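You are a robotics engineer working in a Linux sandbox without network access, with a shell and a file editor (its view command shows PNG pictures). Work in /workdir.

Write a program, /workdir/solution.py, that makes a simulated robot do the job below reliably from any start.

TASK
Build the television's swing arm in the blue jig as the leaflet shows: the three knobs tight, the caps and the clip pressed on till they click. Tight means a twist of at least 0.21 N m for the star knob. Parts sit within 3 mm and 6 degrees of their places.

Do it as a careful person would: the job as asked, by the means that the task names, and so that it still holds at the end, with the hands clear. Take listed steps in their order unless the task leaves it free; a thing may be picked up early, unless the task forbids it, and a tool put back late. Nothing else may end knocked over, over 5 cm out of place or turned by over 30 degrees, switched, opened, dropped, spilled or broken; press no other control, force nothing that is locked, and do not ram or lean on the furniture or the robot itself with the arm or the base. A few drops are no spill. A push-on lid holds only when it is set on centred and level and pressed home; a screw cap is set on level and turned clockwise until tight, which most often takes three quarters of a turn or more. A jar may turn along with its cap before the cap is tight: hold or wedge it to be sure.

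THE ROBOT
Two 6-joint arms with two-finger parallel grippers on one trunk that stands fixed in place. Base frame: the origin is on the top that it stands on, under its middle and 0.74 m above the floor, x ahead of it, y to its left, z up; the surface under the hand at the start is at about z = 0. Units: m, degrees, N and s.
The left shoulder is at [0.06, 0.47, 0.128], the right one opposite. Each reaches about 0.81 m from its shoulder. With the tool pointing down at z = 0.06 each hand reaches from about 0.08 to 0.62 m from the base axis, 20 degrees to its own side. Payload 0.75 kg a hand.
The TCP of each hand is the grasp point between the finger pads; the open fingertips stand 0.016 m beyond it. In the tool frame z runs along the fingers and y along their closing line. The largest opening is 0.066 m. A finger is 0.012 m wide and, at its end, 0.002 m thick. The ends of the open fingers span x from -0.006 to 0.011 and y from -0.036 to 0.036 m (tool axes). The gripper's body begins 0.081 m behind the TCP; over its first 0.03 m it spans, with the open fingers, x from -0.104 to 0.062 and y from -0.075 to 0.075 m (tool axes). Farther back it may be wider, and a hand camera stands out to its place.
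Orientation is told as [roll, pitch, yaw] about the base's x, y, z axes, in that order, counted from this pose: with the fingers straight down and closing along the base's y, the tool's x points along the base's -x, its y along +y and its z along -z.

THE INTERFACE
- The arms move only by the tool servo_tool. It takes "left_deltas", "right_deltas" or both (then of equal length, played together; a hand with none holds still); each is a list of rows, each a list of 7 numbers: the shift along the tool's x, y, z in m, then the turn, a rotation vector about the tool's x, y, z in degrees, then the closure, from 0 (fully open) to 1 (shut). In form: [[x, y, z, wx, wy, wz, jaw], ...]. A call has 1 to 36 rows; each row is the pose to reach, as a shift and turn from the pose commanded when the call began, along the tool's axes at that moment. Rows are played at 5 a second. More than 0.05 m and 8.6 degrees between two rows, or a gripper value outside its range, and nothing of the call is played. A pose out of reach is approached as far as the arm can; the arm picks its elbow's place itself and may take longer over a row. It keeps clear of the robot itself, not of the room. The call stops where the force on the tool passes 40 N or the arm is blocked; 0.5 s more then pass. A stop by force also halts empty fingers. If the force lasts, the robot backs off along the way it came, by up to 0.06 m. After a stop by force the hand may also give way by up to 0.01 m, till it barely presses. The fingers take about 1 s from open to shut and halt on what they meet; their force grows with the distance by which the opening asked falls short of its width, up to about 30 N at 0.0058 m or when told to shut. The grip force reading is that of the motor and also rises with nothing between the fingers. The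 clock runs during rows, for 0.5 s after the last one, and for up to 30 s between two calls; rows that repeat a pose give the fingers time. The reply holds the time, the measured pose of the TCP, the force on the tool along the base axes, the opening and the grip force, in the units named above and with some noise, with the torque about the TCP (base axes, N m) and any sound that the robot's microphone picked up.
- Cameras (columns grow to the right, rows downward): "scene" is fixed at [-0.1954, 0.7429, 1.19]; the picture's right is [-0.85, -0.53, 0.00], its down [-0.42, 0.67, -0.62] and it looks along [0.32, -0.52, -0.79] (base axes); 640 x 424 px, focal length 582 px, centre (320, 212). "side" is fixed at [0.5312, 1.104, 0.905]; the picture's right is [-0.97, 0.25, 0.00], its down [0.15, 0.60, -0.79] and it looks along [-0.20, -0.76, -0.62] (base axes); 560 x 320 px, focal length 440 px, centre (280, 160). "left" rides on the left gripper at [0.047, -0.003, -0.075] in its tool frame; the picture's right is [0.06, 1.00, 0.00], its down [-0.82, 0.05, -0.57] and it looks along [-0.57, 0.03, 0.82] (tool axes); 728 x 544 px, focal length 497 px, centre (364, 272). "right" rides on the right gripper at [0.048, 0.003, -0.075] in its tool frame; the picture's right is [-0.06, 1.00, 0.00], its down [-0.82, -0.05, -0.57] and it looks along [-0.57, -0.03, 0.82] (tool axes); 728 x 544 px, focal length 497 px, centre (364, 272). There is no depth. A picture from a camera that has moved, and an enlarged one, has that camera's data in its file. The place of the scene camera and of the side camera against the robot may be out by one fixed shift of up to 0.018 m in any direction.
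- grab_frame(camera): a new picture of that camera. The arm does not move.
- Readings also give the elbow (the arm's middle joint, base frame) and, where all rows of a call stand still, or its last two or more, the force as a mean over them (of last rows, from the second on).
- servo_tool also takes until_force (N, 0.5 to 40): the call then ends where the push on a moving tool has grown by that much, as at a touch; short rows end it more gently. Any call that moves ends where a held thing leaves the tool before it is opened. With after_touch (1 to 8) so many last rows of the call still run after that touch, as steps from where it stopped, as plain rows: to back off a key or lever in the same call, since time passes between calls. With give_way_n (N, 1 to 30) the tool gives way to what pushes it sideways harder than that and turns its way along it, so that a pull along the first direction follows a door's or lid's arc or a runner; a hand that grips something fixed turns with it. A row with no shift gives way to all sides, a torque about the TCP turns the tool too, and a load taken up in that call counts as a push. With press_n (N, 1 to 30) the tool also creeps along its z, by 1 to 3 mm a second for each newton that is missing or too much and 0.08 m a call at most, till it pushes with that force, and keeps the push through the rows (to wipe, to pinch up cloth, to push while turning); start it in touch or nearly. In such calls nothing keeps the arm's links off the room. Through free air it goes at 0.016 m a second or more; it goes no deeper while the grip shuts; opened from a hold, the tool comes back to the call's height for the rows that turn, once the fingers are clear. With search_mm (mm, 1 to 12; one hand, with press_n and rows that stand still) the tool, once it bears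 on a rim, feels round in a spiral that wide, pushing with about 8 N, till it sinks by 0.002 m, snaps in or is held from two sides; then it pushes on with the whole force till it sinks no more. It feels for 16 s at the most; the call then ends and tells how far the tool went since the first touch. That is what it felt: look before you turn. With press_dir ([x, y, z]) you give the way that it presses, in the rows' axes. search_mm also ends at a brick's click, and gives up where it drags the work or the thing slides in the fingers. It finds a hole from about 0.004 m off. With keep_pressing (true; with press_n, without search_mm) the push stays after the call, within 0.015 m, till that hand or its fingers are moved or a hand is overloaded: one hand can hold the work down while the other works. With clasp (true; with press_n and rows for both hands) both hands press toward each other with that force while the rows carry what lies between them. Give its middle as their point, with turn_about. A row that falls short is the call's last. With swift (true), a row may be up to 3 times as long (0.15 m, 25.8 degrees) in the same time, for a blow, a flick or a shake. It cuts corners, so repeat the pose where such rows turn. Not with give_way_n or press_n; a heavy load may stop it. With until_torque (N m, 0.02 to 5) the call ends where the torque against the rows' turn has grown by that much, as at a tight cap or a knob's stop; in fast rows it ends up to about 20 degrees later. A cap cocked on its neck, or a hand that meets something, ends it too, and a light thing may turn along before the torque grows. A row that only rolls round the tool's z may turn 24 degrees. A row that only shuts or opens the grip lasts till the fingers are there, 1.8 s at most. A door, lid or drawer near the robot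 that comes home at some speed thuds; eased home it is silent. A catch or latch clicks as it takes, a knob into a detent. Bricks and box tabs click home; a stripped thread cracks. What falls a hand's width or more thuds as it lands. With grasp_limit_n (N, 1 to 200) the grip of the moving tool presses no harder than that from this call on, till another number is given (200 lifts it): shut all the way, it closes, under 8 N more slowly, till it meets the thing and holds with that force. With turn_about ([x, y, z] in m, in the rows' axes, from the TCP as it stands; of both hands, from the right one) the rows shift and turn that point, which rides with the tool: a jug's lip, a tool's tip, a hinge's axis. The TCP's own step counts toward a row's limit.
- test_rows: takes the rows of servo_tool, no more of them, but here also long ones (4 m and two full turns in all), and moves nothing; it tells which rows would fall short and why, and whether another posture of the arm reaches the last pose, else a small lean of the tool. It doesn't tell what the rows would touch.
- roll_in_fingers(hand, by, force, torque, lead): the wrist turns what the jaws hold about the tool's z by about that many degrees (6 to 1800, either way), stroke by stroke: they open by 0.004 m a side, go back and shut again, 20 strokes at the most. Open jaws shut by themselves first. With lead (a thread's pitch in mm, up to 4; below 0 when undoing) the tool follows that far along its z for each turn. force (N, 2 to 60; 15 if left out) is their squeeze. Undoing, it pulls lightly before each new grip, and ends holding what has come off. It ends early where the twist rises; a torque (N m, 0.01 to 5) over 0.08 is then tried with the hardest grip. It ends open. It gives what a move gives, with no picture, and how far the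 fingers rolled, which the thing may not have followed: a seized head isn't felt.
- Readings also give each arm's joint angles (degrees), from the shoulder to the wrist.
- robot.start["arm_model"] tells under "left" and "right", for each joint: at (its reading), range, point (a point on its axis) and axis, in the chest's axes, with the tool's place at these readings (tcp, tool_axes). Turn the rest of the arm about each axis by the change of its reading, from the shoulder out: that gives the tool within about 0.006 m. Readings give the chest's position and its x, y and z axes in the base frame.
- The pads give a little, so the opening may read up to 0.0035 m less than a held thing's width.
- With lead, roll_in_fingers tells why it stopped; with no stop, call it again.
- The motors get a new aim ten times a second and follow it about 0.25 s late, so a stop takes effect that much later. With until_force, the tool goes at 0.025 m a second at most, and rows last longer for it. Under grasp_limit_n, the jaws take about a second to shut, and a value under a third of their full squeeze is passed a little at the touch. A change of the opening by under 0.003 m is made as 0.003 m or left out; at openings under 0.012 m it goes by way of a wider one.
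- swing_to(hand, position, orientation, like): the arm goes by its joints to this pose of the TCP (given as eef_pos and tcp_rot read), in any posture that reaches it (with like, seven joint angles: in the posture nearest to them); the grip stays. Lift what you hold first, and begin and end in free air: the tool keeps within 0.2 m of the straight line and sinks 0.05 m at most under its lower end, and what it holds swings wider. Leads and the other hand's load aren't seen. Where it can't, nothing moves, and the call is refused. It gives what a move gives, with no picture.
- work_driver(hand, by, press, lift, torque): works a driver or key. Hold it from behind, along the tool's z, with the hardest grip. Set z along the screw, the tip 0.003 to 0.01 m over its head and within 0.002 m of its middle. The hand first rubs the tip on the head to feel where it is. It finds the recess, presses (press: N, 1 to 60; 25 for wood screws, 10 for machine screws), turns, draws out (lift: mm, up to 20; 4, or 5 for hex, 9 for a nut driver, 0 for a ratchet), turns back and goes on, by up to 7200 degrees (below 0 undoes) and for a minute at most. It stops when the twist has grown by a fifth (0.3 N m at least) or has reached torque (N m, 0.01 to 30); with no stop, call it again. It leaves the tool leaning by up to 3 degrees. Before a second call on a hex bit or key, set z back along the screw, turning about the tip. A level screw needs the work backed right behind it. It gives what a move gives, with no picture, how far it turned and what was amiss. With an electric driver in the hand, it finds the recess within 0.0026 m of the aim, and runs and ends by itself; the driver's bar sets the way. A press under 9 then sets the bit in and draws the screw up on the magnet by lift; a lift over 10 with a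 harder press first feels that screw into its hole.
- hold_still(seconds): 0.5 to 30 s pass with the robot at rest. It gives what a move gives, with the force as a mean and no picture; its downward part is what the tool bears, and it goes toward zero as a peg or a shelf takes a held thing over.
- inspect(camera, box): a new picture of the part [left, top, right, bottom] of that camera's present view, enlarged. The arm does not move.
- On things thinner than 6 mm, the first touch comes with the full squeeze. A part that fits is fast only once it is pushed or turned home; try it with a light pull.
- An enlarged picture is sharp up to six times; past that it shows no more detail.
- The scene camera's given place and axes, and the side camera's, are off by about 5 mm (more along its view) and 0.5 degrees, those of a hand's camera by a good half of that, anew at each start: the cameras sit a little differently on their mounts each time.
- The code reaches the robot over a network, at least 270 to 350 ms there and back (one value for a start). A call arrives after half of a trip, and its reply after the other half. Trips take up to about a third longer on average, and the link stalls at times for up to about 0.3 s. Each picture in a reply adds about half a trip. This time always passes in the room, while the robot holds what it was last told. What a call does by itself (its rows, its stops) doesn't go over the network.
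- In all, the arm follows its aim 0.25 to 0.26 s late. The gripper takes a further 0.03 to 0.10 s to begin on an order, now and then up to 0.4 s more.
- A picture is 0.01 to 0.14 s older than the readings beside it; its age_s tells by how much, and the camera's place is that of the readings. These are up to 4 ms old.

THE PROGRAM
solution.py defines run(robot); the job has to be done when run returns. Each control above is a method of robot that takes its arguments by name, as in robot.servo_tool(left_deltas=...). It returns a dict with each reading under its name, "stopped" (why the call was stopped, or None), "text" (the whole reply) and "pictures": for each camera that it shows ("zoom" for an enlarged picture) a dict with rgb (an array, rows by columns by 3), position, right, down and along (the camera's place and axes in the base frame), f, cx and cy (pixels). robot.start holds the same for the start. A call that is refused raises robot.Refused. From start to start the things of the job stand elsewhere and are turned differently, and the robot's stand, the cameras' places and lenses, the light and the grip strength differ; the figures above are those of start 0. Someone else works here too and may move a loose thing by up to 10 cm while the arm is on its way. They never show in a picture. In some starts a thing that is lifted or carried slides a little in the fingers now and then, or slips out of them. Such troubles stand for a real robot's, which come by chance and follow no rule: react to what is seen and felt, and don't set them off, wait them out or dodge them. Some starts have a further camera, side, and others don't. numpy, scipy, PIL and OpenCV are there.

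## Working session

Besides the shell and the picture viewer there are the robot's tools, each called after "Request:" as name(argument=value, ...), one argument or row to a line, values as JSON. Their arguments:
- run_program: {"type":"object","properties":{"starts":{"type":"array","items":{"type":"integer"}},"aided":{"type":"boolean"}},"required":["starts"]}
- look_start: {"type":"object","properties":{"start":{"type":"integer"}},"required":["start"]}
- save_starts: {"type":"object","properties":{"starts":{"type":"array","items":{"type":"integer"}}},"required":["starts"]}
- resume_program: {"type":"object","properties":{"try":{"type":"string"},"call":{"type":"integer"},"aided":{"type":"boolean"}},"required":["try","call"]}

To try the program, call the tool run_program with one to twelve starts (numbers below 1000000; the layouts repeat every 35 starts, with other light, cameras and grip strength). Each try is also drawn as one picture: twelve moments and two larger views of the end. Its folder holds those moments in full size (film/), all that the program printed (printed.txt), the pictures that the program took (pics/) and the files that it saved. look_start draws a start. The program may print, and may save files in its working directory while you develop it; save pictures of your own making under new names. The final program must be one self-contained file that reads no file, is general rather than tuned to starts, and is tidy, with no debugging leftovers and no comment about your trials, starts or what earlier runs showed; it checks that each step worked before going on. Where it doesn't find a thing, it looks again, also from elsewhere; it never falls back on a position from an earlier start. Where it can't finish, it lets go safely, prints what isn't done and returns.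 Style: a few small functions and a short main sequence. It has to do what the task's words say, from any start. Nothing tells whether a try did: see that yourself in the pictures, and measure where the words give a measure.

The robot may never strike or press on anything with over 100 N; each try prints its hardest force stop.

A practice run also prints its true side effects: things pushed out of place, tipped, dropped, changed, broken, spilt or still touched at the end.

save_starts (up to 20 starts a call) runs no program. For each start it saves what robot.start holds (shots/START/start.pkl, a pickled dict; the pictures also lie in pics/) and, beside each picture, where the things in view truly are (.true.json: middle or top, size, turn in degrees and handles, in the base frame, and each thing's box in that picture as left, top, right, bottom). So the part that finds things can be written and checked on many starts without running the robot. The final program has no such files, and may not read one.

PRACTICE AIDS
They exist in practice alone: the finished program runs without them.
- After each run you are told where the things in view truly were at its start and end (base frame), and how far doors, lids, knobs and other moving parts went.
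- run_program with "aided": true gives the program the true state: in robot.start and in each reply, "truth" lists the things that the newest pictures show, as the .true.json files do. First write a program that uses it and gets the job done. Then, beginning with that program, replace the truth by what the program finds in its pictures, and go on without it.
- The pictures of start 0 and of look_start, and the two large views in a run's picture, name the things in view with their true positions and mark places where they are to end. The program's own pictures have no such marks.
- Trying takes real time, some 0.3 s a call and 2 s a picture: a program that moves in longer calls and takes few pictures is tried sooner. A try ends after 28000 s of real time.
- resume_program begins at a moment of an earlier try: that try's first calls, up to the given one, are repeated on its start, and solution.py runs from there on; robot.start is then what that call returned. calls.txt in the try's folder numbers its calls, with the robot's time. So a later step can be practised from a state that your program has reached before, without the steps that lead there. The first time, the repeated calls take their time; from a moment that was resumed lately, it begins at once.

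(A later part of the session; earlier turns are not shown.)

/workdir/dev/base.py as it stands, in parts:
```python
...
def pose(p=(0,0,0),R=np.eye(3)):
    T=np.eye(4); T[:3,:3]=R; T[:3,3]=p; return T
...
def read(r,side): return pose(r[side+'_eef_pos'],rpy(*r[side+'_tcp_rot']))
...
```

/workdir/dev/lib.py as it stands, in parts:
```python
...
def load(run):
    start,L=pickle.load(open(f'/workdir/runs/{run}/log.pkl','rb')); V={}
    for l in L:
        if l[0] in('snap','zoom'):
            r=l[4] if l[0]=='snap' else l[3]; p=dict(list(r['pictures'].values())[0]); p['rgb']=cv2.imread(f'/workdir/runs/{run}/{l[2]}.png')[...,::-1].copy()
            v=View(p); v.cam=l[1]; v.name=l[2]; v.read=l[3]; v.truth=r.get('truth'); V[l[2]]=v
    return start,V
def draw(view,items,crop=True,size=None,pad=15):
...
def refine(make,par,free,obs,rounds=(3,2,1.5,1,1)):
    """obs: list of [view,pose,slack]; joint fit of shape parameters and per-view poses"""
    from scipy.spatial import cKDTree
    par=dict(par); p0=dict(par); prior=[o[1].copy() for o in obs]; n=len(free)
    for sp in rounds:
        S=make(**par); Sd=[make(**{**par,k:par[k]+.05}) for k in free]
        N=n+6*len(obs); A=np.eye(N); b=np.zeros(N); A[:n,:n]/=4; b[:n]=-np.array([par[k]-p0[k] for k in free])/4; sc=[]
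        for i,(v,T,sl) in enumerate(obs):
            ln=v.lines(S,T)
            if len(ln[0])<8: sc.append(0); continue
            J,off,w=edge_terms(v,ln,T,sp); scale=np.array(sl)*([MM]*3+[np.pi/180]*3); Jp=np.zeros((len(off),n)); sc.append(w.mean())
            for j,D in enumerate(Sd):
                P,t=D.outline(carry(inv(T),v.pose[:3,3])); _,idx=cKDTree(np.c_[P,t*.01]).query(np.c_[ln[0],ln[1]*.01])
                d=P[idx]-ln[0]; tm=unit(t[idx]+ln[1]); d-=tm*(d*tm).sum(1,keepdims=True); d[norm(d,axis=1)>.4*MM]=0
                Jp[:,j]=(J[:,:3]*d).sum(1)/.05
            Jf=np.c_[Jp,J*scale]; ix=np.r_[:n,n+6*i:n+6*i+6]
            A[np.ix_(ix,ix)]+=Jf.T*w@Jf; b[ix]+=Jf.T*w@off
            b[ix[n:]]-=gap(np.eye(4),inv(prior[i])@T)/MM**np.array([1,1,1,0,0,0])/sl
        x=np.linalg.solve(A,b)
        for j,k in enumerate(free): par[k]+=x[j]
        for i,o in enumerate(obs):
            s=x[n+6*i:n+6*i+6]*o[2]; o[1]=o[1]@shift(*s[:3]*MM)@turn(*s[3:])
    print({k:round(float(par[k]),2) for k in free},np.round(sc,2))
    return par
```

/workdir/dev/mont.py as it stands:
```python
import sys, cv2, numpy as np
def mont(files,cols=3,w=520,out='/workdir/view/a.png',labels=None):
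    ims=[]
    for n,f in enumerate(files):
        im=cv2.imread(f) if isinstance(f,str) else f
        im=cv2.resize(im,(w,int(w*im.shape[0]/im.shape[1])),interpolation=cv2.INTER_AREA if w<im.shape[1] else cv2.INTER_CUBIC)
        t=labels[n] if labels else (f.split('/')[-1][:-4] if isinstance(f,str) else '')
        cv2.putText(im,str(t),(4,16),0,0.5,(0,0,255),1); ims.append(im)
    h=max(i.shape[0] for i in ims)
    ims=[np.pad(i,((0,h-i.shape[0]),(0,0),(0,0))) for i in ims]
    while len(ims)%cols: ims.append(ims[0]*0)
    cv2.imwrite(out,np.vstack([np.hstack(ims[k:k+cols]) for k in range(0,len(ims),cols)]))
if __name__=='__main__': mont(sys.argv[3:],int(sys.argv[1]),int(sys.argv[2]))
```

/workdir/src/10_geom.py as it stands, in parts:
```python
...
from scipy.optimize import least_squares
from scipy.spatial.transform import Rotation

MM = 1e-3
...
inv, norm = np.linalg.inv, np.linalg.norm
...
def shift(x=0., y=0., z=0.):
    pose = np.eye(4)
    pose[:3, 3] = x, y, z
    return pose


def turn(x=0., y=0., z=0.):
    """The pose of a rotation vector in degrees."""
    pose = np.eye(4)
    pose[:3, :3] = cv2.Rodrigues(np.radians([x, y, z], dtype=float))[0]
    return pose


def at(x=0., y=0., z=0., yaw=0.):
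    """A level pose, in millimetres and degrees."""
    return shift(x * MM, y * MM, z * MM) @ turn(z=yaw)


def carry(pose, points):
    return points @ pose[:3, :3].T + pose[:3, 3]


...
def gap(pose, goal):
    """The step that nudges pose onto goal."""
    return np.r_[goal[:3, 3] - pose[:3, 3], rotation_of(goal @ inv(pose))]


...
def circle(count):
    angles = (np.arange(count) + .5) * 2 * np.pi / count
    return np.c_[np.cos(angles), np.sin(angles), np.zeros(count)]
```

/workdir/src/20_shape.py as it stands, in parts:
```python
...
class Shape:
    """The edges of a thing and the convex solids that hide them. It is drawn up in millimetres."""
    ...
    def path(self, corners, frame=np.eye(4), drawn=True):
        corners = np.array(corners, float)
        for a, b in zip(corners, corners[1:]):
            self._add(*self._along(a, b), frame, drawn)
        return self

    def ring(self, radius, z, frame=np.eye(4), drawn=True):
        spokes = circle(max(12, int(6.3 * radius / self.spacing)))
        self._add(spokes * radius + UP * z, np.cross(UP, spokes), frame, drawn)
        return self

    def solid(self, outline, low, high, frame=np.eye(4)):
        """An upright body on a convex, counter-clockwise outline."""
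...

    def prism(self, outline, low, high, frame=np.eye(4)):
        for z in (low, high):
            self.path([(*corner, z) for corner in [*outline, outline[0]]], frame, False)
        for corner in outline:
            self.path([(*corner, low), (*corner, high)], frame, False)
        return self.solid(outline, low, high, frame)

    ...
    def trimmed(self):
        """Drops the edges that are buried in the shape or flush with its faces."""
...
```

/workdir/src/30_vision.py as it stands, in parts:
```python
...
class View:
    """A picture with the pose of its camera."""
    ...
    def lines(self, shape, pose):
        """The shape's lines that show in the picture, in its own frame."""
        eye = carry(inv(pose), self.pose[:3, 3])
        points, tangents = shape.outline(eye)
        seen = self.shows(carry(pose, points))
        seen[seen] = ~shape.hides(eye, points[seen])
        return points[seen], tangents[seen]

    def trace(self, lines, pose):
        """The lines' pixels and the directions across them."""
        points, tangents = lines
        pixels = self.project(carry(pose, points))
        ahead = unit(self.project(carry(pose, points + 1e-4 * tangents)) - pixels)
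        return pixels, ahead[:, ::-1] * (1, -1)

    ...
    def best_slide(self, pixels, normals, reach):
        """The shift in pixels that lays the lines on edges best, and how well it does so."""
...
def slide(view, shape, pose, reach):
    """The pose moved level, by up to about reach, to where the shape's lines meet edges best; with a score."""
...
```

View /workdir/view/a.png

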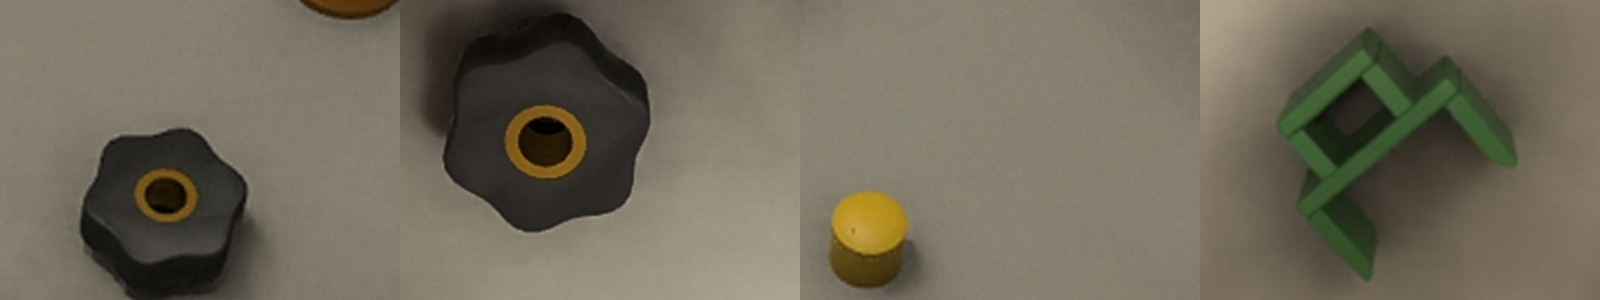

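```bash
cd /workdir/dev && cat > m4.py <<'EOF'
from lib import *
import inspect
def defaults(f): return {k:p.default for k,p in inspect.signature(f).parameters.items()}
C=pickle.load(open('cams7.pkl','rb')); _,V=load('007_start7'); _,W=load('008_start7')
for v in [*V.values(),*W.values()]:
    if v.cam in C: v.pose=C[v.cam]
ACROSS=turn(z=90)@turn(x=90)
def jig(bx0=-64,bx1=325,by0=-83,by1=56,bz=12,wx0=-62,wx1=-50,wy=48,wz=81,px=-45,py=37.5,pz=78,R=17,seat=33.5,ct=4,cw=18.7,ci=12,ch=11,ck=4,co=15.5,a1=-14,d1=119,a2=26,d2=89,a3=-49.6,d3=26.6,z1=40,z2=68,z3=96,e2=0,e3=0,kx0=-30,kx1=310.3,ky0=-70,ky1=47,kr=5,kz=15,hs=61,ht=82):
    s=Shape(3).box(bx0,bx1,by0,by1,0,bz).box(wx0,wx1,-wy,wy,bz,wz).box(wx1,px,-py,py,bz+2,pz).box(px,0,-R,R,bz,seat).rod(R,bz,seat).rod(5.9,seat,hs).rod(3.8,hs,ht)
    for x in(kx0,kx1):
        for y in(ky0,ky1): s.rod(kr,bz,kz,at(x,y))
    A=at(yaw=a1); B=A@at(140,yaw=a2-a1); Cc=B@at(110,yaw=a3-a2)
    for F,z in((A@at(d1),z1),(B@at(d2,e2),z2),(Cc@at(d3,e3),z3)):
        s.box(-ct,ct,-cw,cw,bz,z,F)
        for k in(0,180): s.prism([(ci,z),(cw,z),(cw,z+ch),(co,z+ch),(ci,z+ck)],-ct,ct,F@at(yaw=k)@ACROSS)
    return s.trimmed()
def plate(w=57,h=48,t=2,tw=28,y0=4.5,y1=8.5,H=26,hx=37.5,hr=2.4,sx=19,sz=15,sr=4.4):
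    s=Shape(2.5).box(-w,w,-h,h,0,t).box(-tw,tw,y0,y1,t,H)
    for a in(1,-1):
        for b in(1,-1): s.ring(hr,t,at(a*hx,b*hx))
        for y in(y0,y1): s.ring(sr,0,at(a*sx,y,sz)@turn(x=90))
    return s.trimmed()
def clip(H=14,lo=14.6,li=11.7,L=14,t=3,w=8,wi=5,top=14.5,ti=11.5):
    s=Shape(1.5).box(-t,0,-lo,lo,0,H).box(-top,-ti,-w,w,0,H)
    for a in(1,-1): s.box(0,L,*sorted((a*li,a*lo)),0,H).box(-ti,-t,*sorted((a*wi,a*w)),0,H)
    return s.trimmed()
def rack(L=60,y0=-38,y1=16,bz=6,o=6.5,i=1.75,H=22):
    return Shape(3).box(-L,L,y0,y1,0,bz).box(-L,L,i,o,bz,H).box(-L,L,-o,-i,bz,H).trimmed()
def knob(R=16.5,r=14.3,H=17,zt=14.5,zb=3,ro=6.3,ri=4.2,hub=9):
    s=Shape(1.5); a=np.linspace(0,2*np.pi,61); rad=(R+r)/2+(R-r)/2*np.cos(6*a)
    for z in(zt,zb): s.path(np.c_[rad*np.cos(a),rad*np.sin(a),z+0*a])
    return s.solid(circle(12)*r*1.05,zb,zt).ring(ro,H).ring(ri,H)
def cap(R=7,H=14): return Shape(1.2).rod(R,0,H)
def board(hx=92,hy=55,bz=8,px=64,py=32,z=18,pr=10):
    s=Shape(3).box(-hx,hx,-hy,hy,0,bz)
    for x in(-px,0,px):
        for y,R,h in((py,16,6.3),(-py,15,4.3)): s.rod(R,z,z+4,at(x,y)).ring(h,z+4,at(x,y))
    return s.trimmed()
A={**V,**W}; ims=[]
for make,T,names,fix in [(jig,at(288.2,205.5,0,-90),['z_scene0','z_scene1','z_side0','z_side1','z_scene2','z_side2']+[k for k in W if 'post' in k or '_cr' in k],[]),
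   (plate,at(425,207,0,-4),[k for k in W if 'plate' in k],['w']),(clip,at(430,107,0,-1),[k for k in W if 'clip' in k]+['h_television_plate_1','h_cr2_1'],[]),
   (rack,at(405.5,453,0,90),[k for k in W if 'rack' in k],[]),(knob,at(96,-207,0,138),[k for k in W if 'knob' in k],['H']),
   (cap,at(418,20),['z_cap_side','z_cap_scene','z_side0','h_cr2_1'],[]),(board,at(253,-274,0,97),[k for k in W if 'washer' in k]+['z_scene4','z_side4'],['z'])]:
    par=defaults(make); S=make(**par); obs=[]
    for k in names:
        v=A[k]; Z=k[0]=='z'; best=max((fit([v],S,slide(v,S,T@at(z=dz,yaw=y),.03 if not Z else .003 if make is jig else .02)[0],(3,3,.5,.3,.3,2) if Z else (9,9,9,3,3,5),(4,3,2,1.5,1,1) if Z else (8,6,5,4,3,2,1.5,1,1)) for y in(-3,0,3) for dz in((0,) if Z else(-8,0,8))),key=lambda x:x[1])
        if best[1]>.3: obs.append([v,best[0],(1,1,.2,.2,.2,1) if Z else (9,9,9,3,3,3)])
    par=refine(make,par,[k for k in par if k not in fix],obs,(4,3,3,2,1.5,1,1))
    print('   ',[(gap(T,P)*[1e3,1e3,1e3,1,1,1]).round(1).tolist() for v,P,_ in obs[:2]])
    ims+=[draw(v,[(make(**par),P)],size=400) for v,P,_ in ([obs[1],obs[2],obs[7],obs[-2]] if make is jig else obs[1:3] if make in(knob,rack) else obs[2:3])]
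mont(ims,4,400)
EOF
time python3 m4.py
```

```text
{'bx0': -64.57, 'bx1': 325.09, 'by0': -82.85, 'by1': 56.4, 'bz': 10.76, 'wx0': -64.74, 'wx1': -49.6, 'wy': 47.45, 'wz': 80.72, 'px': -45.09, 'py': 37.95, 'pz': 77.57, 'R': 17.71, 'seat': 32.57, 'ct': 4.75, 'cw': 18.82, 'ci': 12.89, 'ch': 11.17, 'ck': 6.22, 'co': 16.02, 'a1': -13.97, 'd1': 118.28, 'a2': 25.87, 'd2': 88.48, 'a3': -49.92, 'd3': 27.2, 'z1': 39.29, 'z2': 68.9, 'z3': 98.31, 'e2': -0.07, 'e3': 0.55, 'kx0': -30.06, 'kx1': 310.62, 'ky0': -69.67, 'ky1': 47.09, 'kr': 4.26, 'kz': 13.63, 'hs': 60.37, 'ht': 80.71} [0.78 0.71 0.81 0.82 0.79 0.84 0.68 0.69 0.78 0.82 0.69 0.79 0.41 0.57 0.57 0.66 0.57 0.65 0.62]
    [[-0.0, -0.2, 0.1, -0.1, 0.2, -0.0], [-0.1, 0.1, -0.0, 0.0, 0.0, 0.0]]
{'h': 47.57, 't': 0.09, 'tw': 27.96, 'y0': 2.57, 'y1': 7.73, 'H': 22.03, 'hx': 37.76, 'hr': 1.95, 'sx': 19.95, 'sz': 18.86, 'sr': 3.76} [0.76 0.75 0.92 0.76 0.86]
    [[1.2, -0.9, -0.6, 0.5, 0.8, 0.2], [1.3, 1.5, -0.1, 0.5, 0.4, 0.4]]
{'H': 15.17, 'lo': 15.42, 'li': 12.63, 'L': 13.49, 't': 2.85, 'w': 8.84, 'wi': 5.6, 'top': 13.86, 'ti': 11.0} [0.68 0.75 0.51 0.75 0.77]
    [[-0.3, 0.8, -0.1, 0.3, 0.1, -1.1], [-0.2, 0.7, -0.0, -0.1, 0.1, -1.1]]
{'L': 59.98, 'y0': -39.74, 'y1': 16.0, 'bz': 5.63, 'o': 6.76, 'i': 1.99, 'H': 22.5} [0.84 0.87 0.61 0.81 0.79]
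    [[-0.8, 2.1, 0.3, 0.1, 0.1, 0.0], [-0.4, 1.5, 0.1, -0.3, 0.3, -0.2]]
{'R': 16.5, 'r': 14.3, 'zt': 14.5, 'zb': 3.0, 'ro': 6.3, 'ri': 4.2, 'hub': 9.0} []
    []
{'R': 7.31, 'H': 12.81} [0.94 0.94 0.95 0.96]
    [[-13.2, 3.8, 0.1, 0.2, -0.2, 3.0], [-13.3, 4.3, 0.2, -0.2, -0.1, 3.0]]
{'hx': 94.59, 'hy': 55.84, 'bz': 7.45, 'px': 63.92, 'py': 31.97, 'pr': 10.0} [0.87 0.83 0.88 0.85 0.62 0.81 0.67 0.72 0.61 0.63 0.82 0.92]
    [[-0.4, -0.1, -0.1, -0.1, 0.0, -0.2], [-0.5, 0.0, 0.2, 0.3, -0.4, -0.3]]
real	0m28.212s
user	0m32.627s
sys	0m2.893s
```

View /workdir/view/a.png

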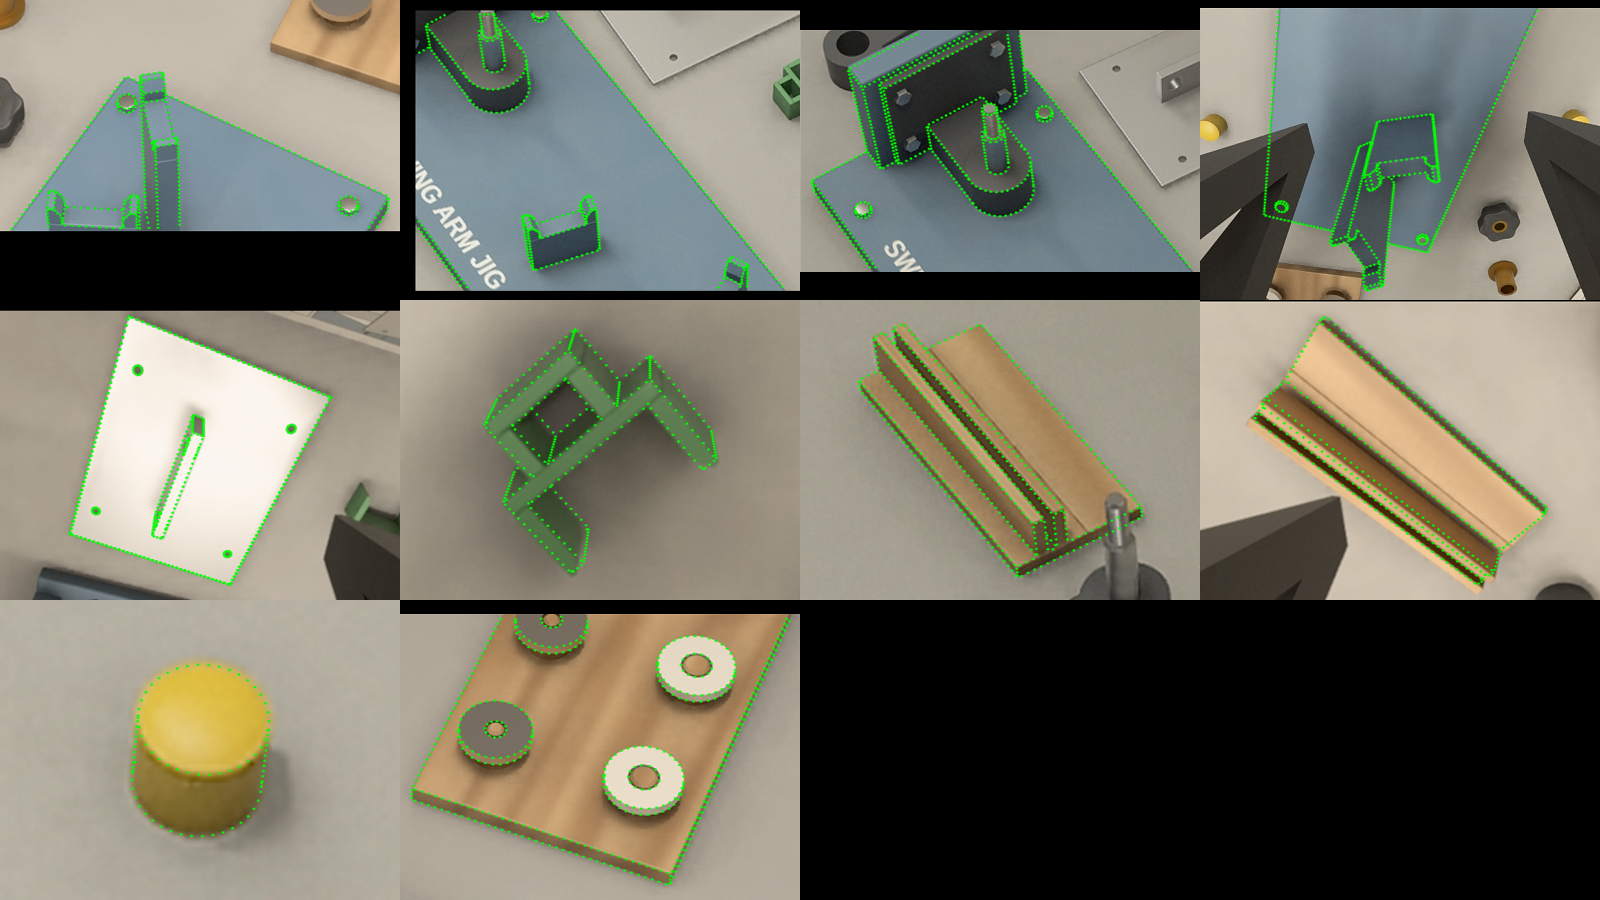

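```bash
cd /workdir && python3 - <<'EOF'
s=open('src/20_shape.py').read()
s=s.replace('''    def prism(self,''','''    def hull(self, corners):
        self.solids.append(np.unique(ConvexHull(np.array(corners) * MM).equations.round(7), axis=0))
        return self

    def prism(self,''')
open('src/20_shape.py','w').write(s)
s=open('src/10_geom.py').read()
s=s.replace("from scipy.spatial.transform","from scipy.spatial import ConvexHull\nfrom scipy.spatial.transform")
open('src/10_geom.py','w').write(s)
s=open('dev/lib.py').read()
s=s.replace("S=make(**par); Sd=[make(**{**par,k:par[k]+.05}) for k in free]","cache={}")
s=s.replace("            ln=v.lines(S,T)\n","            kw=getattr(v,'kw',{})\n            if str(kw) not in cache: cache[str(kw)]=make(**{**par,**kw}),[make(**{**par,**kw,k:par[k]+.05}) for k in free]\n            S,Sd=cache[str(kw)]; ln=v.lines(S,T)\n")
s=s.replace("np.round(sc,2))","np.round(sc[:12],2))")
s+='''
import inspect
def defaults(f): return {k:p.default for k,p in inspect.signature(f).parameters.items()}
DOWN_=turn(y=180)
def tool_of(r,side):
    T=shift(*r[side+'_eef_pos']); T[:3,:3]=Rotation.from_euler('xyz',r[side+'_tcp_rot'],degrees=True).as_matrix(); return T@DOWN_
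def g6(a,b): return gap(a,b)*[1e3,1e3,1e3,1,1,1]
'''
open('dev/lib.py','w').write(s)
EOF
cd dev && cat > m5.py <<'EOF'
from lib import *
def fingers(w=66,xa=6,xb=-4.5,ka=.3,kb=.25,ky=.4,t=2,zt=16,dy=0,kb2=0):
    s=Shape(1.5)
    for g in(1,-1):
        y=w/2+dy
        s.path([(xa+ka*60,g*(y+t+ky*60),zt-60),(xa,g*(y+t),zt),(xa,g*y,zt),(xb,g*y,zt),(xb-kb*60,g*(y+kb2),zt-60)])
    return s
def f2(w=66,xa=6,xb=-4.5,KA=18,KB=15,KY=24,t=2,zt=16,dy=0,kb2=0): return fingers(w,xa,xb,KA/60,KB/60,KY/60,t,zt,dy,kb2)
obs=[]; X={'left':[],'right':[]}
for i in range(36):
    s=pickle.load(open(f'../shots/{i}/start.pkl','rb'))
    for side in X:
        v=View(s['pictures'][side]); T=tool_of(s,side); X[side].append(g6(np.eye(4),inv(T)@v.pose)); obs.append([v,T,(3,3,3,.3,.3,.3)])
for side in X: print(side,np.mean(X[side],0),np.std(X[side],0))
for run in('007_start3','007_start7'):
  _,V=load(run)
  for k,v in V.items():
    if k[0]=='f' and '100' not in k: v.kw=dict(w=v.read[v.cam+'_width']*1e3); obs.insert(0,[v,tool_of(v.read,v.cam),(3,3,3,.3,.3,.3)])
del V
v,T,_=obs[12]
def onplane(p,y):
    M=inv(T)@v.pose; d=M[:3,:3]@np.r_[(np.array(p)-v.centre)/v.f,1]; return (M[:3,3]+d*(y-M[1,3])/d[1])*1e3
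print([onplane(p,-.0345).round(1) for p in[(191,171),(197,217),(66,543),(0,275),(0,218)]])
par=defaults(f2); par.update(KA=12,KB=11,KY=30)
for o in obs:
    S=f2(**{**par,**getattr(o[0],'kw',{})}); o.append(o[1])
    o[1]=max((fit([o[0]],S,o[1],o[2],(14,10,8,6,4,3),start=o[1]@at(x,y)) for x in(-3,3) for y in(-3,3)),key=lambda x:x[1])[0]
pri=[o.pop() for o in obs]
for it in range(2):
    par=refine(f2,par,[k for k in par if k not in('w','KY')],obs,(10,8,5,3,2,1) if it==0 else(2,1,1))
    E=np.array([g6(np.eye(4),inv(p)@o[1]) for p,o in zip(pri,obs)]); print(E[12:].mean(0),E[12:].std(0))
print(E[:12].round(2))
ims=[draw(o[0],[(f2(**{**par,**getattr(o[0],'kw',{})}),o[1])],False,520) for o in(obs[0],obs[13])]
def knob(R=16.5,r=14.3,H=17,zt=14.5,zb=3,ro=6.3,ri=4.2):
    s=Shape(1.5); a=np.linspace(0,2*np.pi,61); rad=(R+r)/2+(R-r)/2*np.cos(6*a)
    for z in(zt,zb): s.path(np.c_[rad*np.cos(a),rad*np.sin(a),z+0*a])
    return s.solid(circle(12)*r*1.05,zb,zt).ring(ro,H).ring(ri,H)
C=pickle.load(open('cams7.pkl','rb')); _,W=load('008_start7'); obs=[]; par=defaults(knob); S=knob(); T=at(390,-70,0,95)
for k,v in W.items():
    if 'knob' not in k: continue
    Z=k[0]=='z'
    if Z: v.pose=C[v.cam]
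    best=max((fit([v],S,slide(v,S,T@at(z=dz,yaw=y),.03 if not Z else .003)[0],(3,3,.5,.3,.3,9) if Z else (9,9,9,3,3,9)) for y in(0,15,30,45) for dz in((0,) if Z else(-8,0,8))),key=lambda x:x[1])
    obs.append([v,best[0],(1,1,.2,.2,.2,1) if Z else (9,9,9,3,3,3)])
par=refine(knob,par,[k for k in par if k!='H'],obs); print([g6(T,o[1]).round(1) for o in obs[:2]])
ims.append(draw(obs[3][0],[(knob(**par),obs[3][1])],size=520)); mont(ims,3,520)
P=np.array([(-65,-83,12),(325,-83,12),(325,56,12),(-65,-47.5,81),(-50,47.5,81),(0,0,83),(135.8,-33.9,112),(234.7,14.3,141),(310.6,-69.7,14),(310.6,47,14),(-30,-69.7,14)],float)
U=np.array([(96,861),(323,892),(348,850),(97,802),(124,793),(144,811),(217,816),(282,791),(317,887),(337,853),(118,865)],float)
M,*_=np.linalg.lstsq(np.c_[P,np.ones(len(P))],U,rcond=None); print((np.c_[P,np.ones(len(P))]@M-U).round(0).T)
H=at(234.7,14.3,0,-50)
for y,uv in((-57,(262,800)),(57,(327,783)),(57,(330,833)),(-57,(266,848))):
    b=np.r_[carry(H,np.array([63,y,0])*MM)*1e3,1]@M; print(y,(np.array(uv)-b)@M[2]/(M[2]@M[2]))
EOF
time python3 m5.py
```

```text
left [ 47.1127  -3.6735 -75.2966 -28.0856 -26.4449  83.6286] [0.3185 0.1449 0.3425 0.0807 0.076  0.0594]
right [ 47.948    3.8191 -75.6103 -26.8725 -28.535   90.2113] [0.1252 0.1697 0.1517 0.0759 0.0745 0.0485]
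[array([  5.6, -34.5,  14.9]), array([ -4.3, -34.5,  14.4]), array([-14. , -34.5, -46.2]), array([ 19.2, -34.5, -39. ]), array([ 23.6, -34.5, -36.4])]Traceback (most recent call last):
  File "/workdir/dev/m5.py", line 27, in <module>
    o[1]=max((fit([o[0]],S,o[1],o[2],(14,10,8,6,4,3),start=o[1]@at(x,y)) for x in(-3,3) for y in(-3,3)),key=lambda x:x[1])[0]
         ~~~^^^^^^^^^^^^^^^^^^^^^^^^^^^^^^^^^^^^^^^^^^^^^^^^^^^^^^^^^^^^^^^^^^^^^^^^^^^^^^^^^^^^^^^^^^^^^^^^^^^^^^^^^^^^^^
  File "/workdir/dev/m5.py", line 27, in <genexpr>
    o[1]=max((fit([o[0]],S,o[1],o[2],(14,10,8,6,4,3),start=o[1]@at(x,y)) for x in(-3,3) for y in(-3,3)),key=lambda x:x[1])[0]
              ~~~^^^^^^^^^^^^^^^^^^^^^^^^^^^^^^^^^^^^^^^^^^^^^^^^^^^^^^^
  File "/workdir/src/30_vision.py", line 107, in fit
    sights = [(view, view.lines(shape, pose)) for view in views]
                     ~~~~~~~~~~^^^^^^^^^^^^^
  File "/workdir/src/30_vision.py", line 42, in lines
    seen[seen] = ~shape.hides(eye, points[seen])
                  ~~~~~~~~~~~^^^^^^^^^^^^^^^^^^^
  File "/workdir/src/20_shape.py", line 91, in hides
    planes, starts = self._planes()
                     ~~~~~~~~~~~~^^
  File "/workdir/src/20_shape.py", line 73, in _planes
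    return np.concatenate(self.solids), np.cumsum([0] + [len(planes) for planes in self.solids[:-1]])
           ~~~~~~~~~~~~~~^^^^^^^^^^^^^
ValueError: need at least one array to concatenate

real	0m3.994s
user	0m2.818s
sys	0m1.310s
```

View /workdir/view/a.png

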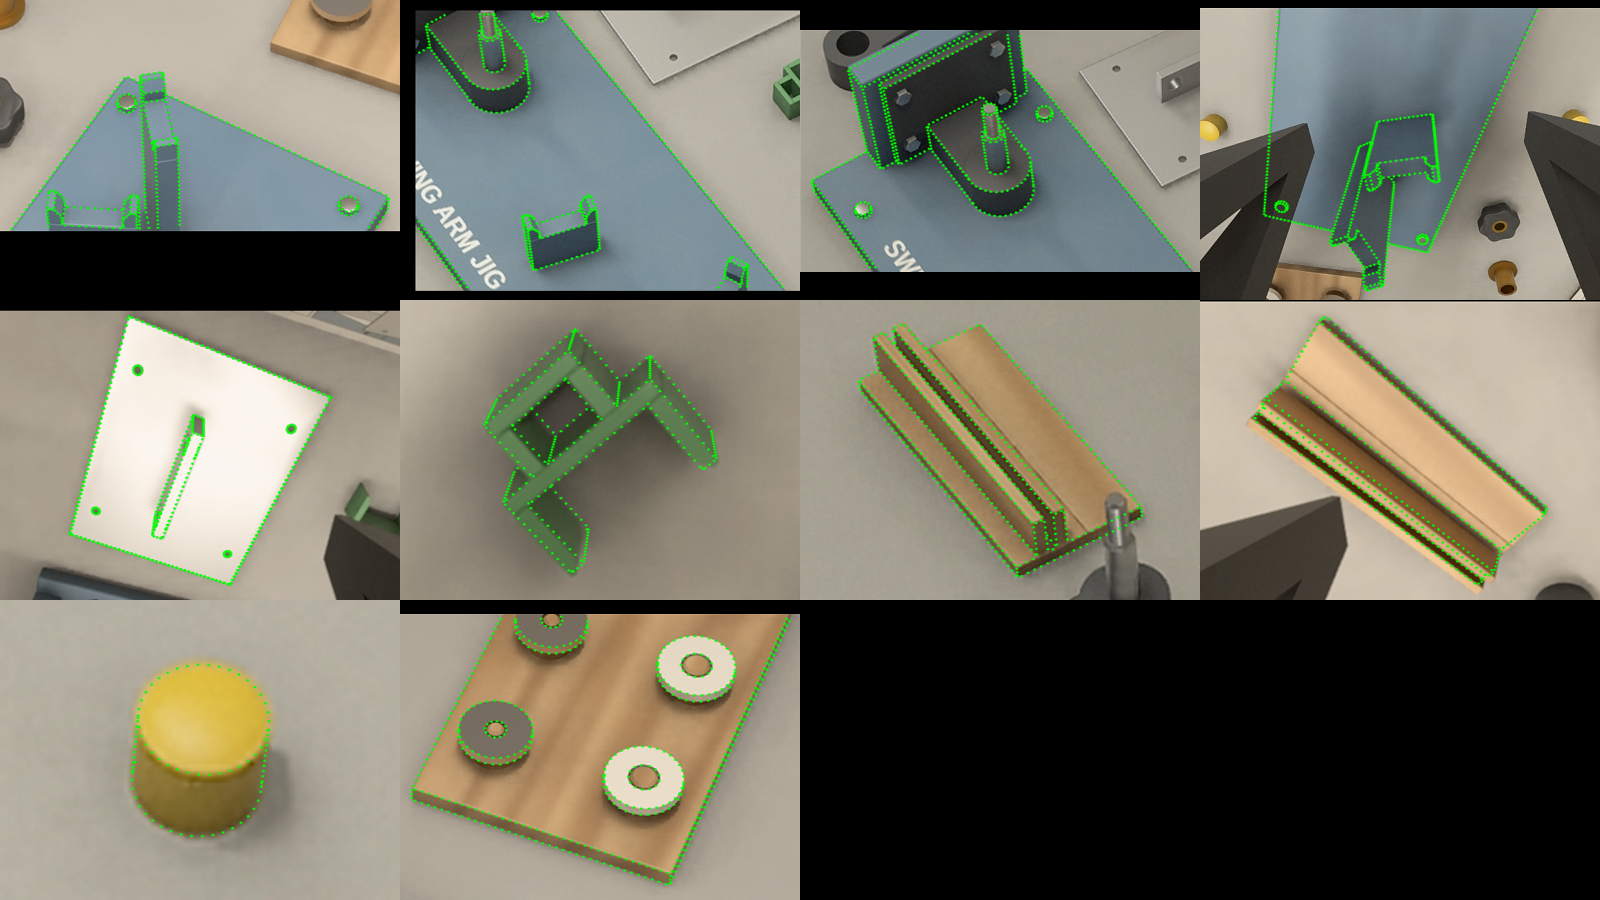

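```bash
cd /workdir/dev && sed -i 's/    s=Shape(1.5)\n    for g/XX/; 0,/s=Shape(1.5)/s//s=Shape(1.5).solid(circle(4),-300,-290)/; s/KA=12,KB=11,KY=30/KA=12,KB=9.7,KY=24/' m5.py && time python3 m5.py | tail -n +4
```

```text
{'xa': 6.0, 'xb': -3.77, 'KA': 12.49, 'KB': 21.49, 't': 1.47, 'zt': 16.28, 'dy': -0.37, 'kb2': 5.82} [0.76 0.92 0.84 0.89 0.97 0.98 0.81 0.94 0.94 0.88 0.61 0.84]
[ 3.2055 -0.0222 -3.3961  0.0028 -0.1229 -0.0803] [2.2421 2.3062 4.1501 0.3221 0.162  0.8561]
{'xa': 5.75, 'xb': -4.12, 'KA': 12.51, 'KB': 21.88, 't': 1.46, 'zt': 16.88, 'dy': -0.18, 'kb2': 6.02} [0.83 0.93 0.86 0.93 0.98 0.98 0.93 0.96 0.95 0.91 0.62 0.86]
[ 3.2645 -0.0232 -3.5777 -0.001  -0.1285 -0.0812] [2.2569 2.3226 4.1971 0.4154 0.1643 0.8972]
[[ 3.2  -0.15  3.2  -0.33 -0.22 -0.25]
 [ 3.16 -0.06  3.46 -0.11 -0.16  0.2 ]
 [ 6.49  2.78 -6.65  0.56 -0.    2.09]
 [-0.53 -2.8  -2.33  0.43 -0.91  0.8 ]
 [-0.8  -2.81 -1.83  0.39 -0.76  0.59]
 [-1.09 -2.8  -1.33  0.35 -0.63  0.45]
 [ 4.57  0.83 -1.94 -0.29 -0.38 -0.61]
 [ 4.19  0.81 -1.05 -0.3  -0.24 -0.47]
 [ 4.14  0.62 -0.45 -0.33 -0.11 -0.4 ]
 [ 2.09  0.5   2.58  0.41 -0.36  0.71]
 [-6.05  5.   25.17  1.27 -0.82  3.52]
 [ 5.12 -2.48 -6.78 -0.54 -0.14 -1.73]]
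{'R': 16.7, 'r': 14.28, 'zt': 14.94, 'zb': 3.94, 'ro': 5.37, 'ri': 5.05} [0.75 0.75 0.79 0.76 0.74]
[array([ 0.1, -0.8,  0.1, -0.5, -0. , -0.2]), array([ 0.1,  0.4,  0.1, -0.4, -0.1, -0.6])]
[[-1.  0. -0.  1. -0.  0. -0. -0.  0.  1. -0.]
 [ 0.  0.  3. 14. -3. -5. -4.  0. -1.  1. -6.]]
-57 169.58187021520163
57 175.99795687326392
57 79.50003355784543
-57 76.75254550132118
real	0m9.453s
user	0m8.541s
sys	0m1.095s
```

```bash
cd /workdir && python3 -c "
import sys; sys.path.insert(0,'dev')
from lib import *
m=np.mean([cv2.imread(f'runs/007_start3/left{k:02d}.png') for k in range(36)],0)
g=lambda m:(255*np.clip(m/130.,0,1)**.6).astype(np.uint8)
mont([g(m),g(cv2.imread('runs/007_start3/fleft75.png'))],2,728)"
```

```text
(no output)
```

View /workdir/view/a.png

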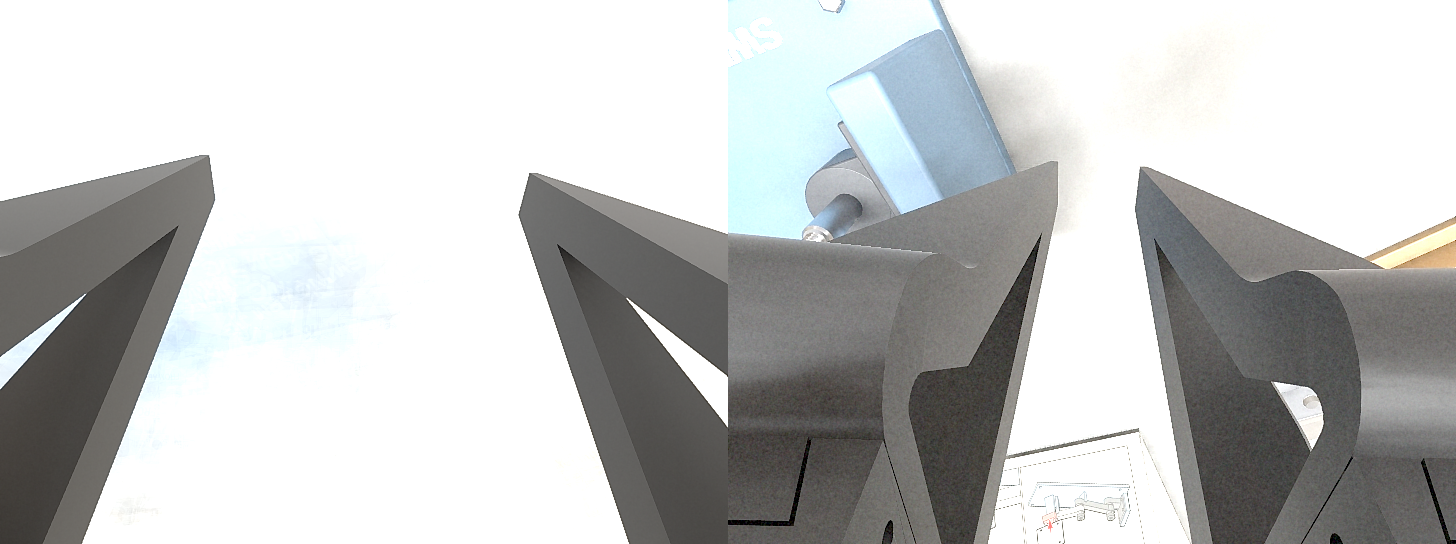

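```bash
cd /workdir/dev && cat > m6.py <<'EOF'
from lib import *
def fg(w=66,xa=6,xb=-4,KA=12.5,KB=22,KY=24,t=1.5,zt=16,dy=0,kb2=6):
    s=Shape(1.5).solid(circle(4),-300,-290)
    for g in(1,-1):
        y=w/2+dy
        s.path([(xa+KA*.6,g*(y+t+KY*.6),zt-36),(xa,g*(y+t),zt),(xa,g*y,zt),(xb,g*y,zt),(xb-KB,g*(y+kb2),zt-60)])
        for _ in range(3): s.path([(xa,g*y,zt),(xb,g*y,zt)])
    return s
def find(v,S,T):
    r=[]
    for z in(-6,-3,0,3,6):
        P=T@at(z=z); ln=v.lines(S,P); st,sc=v.best_slide(*v.trace(ln,P),50)
        r.append(fit([v],S,T,(4,4,4,.3,.3,.3),(8,6,4,3,2,1),start=shift(*(v.pose[:3,:2]@st*.09/v.f))@P))
    return max(r,key=lambda x:x[1])
obs=[]; par=defaults(fg)
for run in('007_start3','007_start7'):
  _,V=load(run)
  for side in('left','right'):
    v0=V[side+'00']; v0.tone=np.mean([V[side+'%02d'%k].tone for k in range(36)],0); v0.pose=inv(tool_of(v0.read,side))@v0.pose
    P,sc=find(v0,fg(**par),np.eye(4)); obs.append([v0,P,(3,3,3,.2,.2,.2)])
    for k in(25,50,75):
        v=V[f'f{side}{k}']; v.pose=v0.pose; v.kw=dict(w=v.read[side+'_width']*1e3); obs.append([v,P,(3,3,3,.2,.2,.2)])
del V
for it in range(3): par=refine(fg,par,[k for k in par if k not in('w','xa','zt')],obs,(4,3,2,1,1))
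print(np.array([g6(np.eye(4),o[1]) for o in obs]).round(2)[:8])
S=fg(**par)
for side in('left','right'):
    E=[]
    for i in range(36):
        s=pickle.load(open(f'../shots/{i}/start.pkl','rb')); v=View(s['pictures'][side]); v.pose=inv(tool_of(s,side))@v.pose
        P,sc=find(v,S,np.eye(4)); E.append([*g6(np.eye(4),P),sc])
    E=np.array(E); print(side,E.mean(0),E.std(0),E[:,6].min())
EOF
python3 m6.py
```

```text
{'xb': -3.9, 'KA': 11.6, 'KB': 22.25, 'KY': 26.8, 't': 1.62, 'dy': -0.03, 'kb2': 6.17} [0.99 0.96 0.92 0.96 0.99 0.96 0.96 0.97 0.99 0.98 0.98 0.96]
{'xb': -3.91, 'KA': 11.54, 'KB': 22.27, 'KY': 27.0, 't': 1.61, 'dy': -0.01, 'kb2': 6.18} [0.99 0.96 0.92 0.96 0.99 0.96 0.96 0.97 0.99 0.98 0.98 0.96]
{'xb': -3.91, 'KA': 11.55, 'KB': 22.27, 'KY': 26.98, 't': 1.61, 'dy': -0.0, 'kb2': 6.18} [0.99 0.96 0.92 0.96 0.99 0.96 0.96 0.97 0.99 0.98 0.98 0.97]
[[ 0.97  0.55  5.05  0.26 -0.07 -0.01]
 [ 1.01  0.56  5.02  0.24 -0.11  0.05]
 [ 0.97  0.56  5.12  0.27 -0.12  0.14]
 [ 0.64  0.59  5.92  0.36 -0.08  0.26]
 [ 3.17  0.46  1.11 -0.23 -0.29 -0.29]
 [ 3.27  0.44  0.98 -0.28 -0.31 -0.4 ]
 [ 3.26  0.47  0.95 -0.26 -0.34 -0.39]
 [ 3.03  0.45  1.49 -0.3  -0.28 -0.5 ]]
left [ 1.5831 -0.5032  0.94    0.1976 -0.1684  0.1341  0.9623] [2.0272 1.6514 3.1383 0.1203 0.1543 0.2094 0.0275] 0.8378626238950345
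right [ 2.2553  0.62    0.4307 -0.1277 -0.2122 -0.1136  0.9819] [2.082  1.2515 3.0183 0.1577 0.144  0.1969 0.006 ] 0.9679012653050032
```

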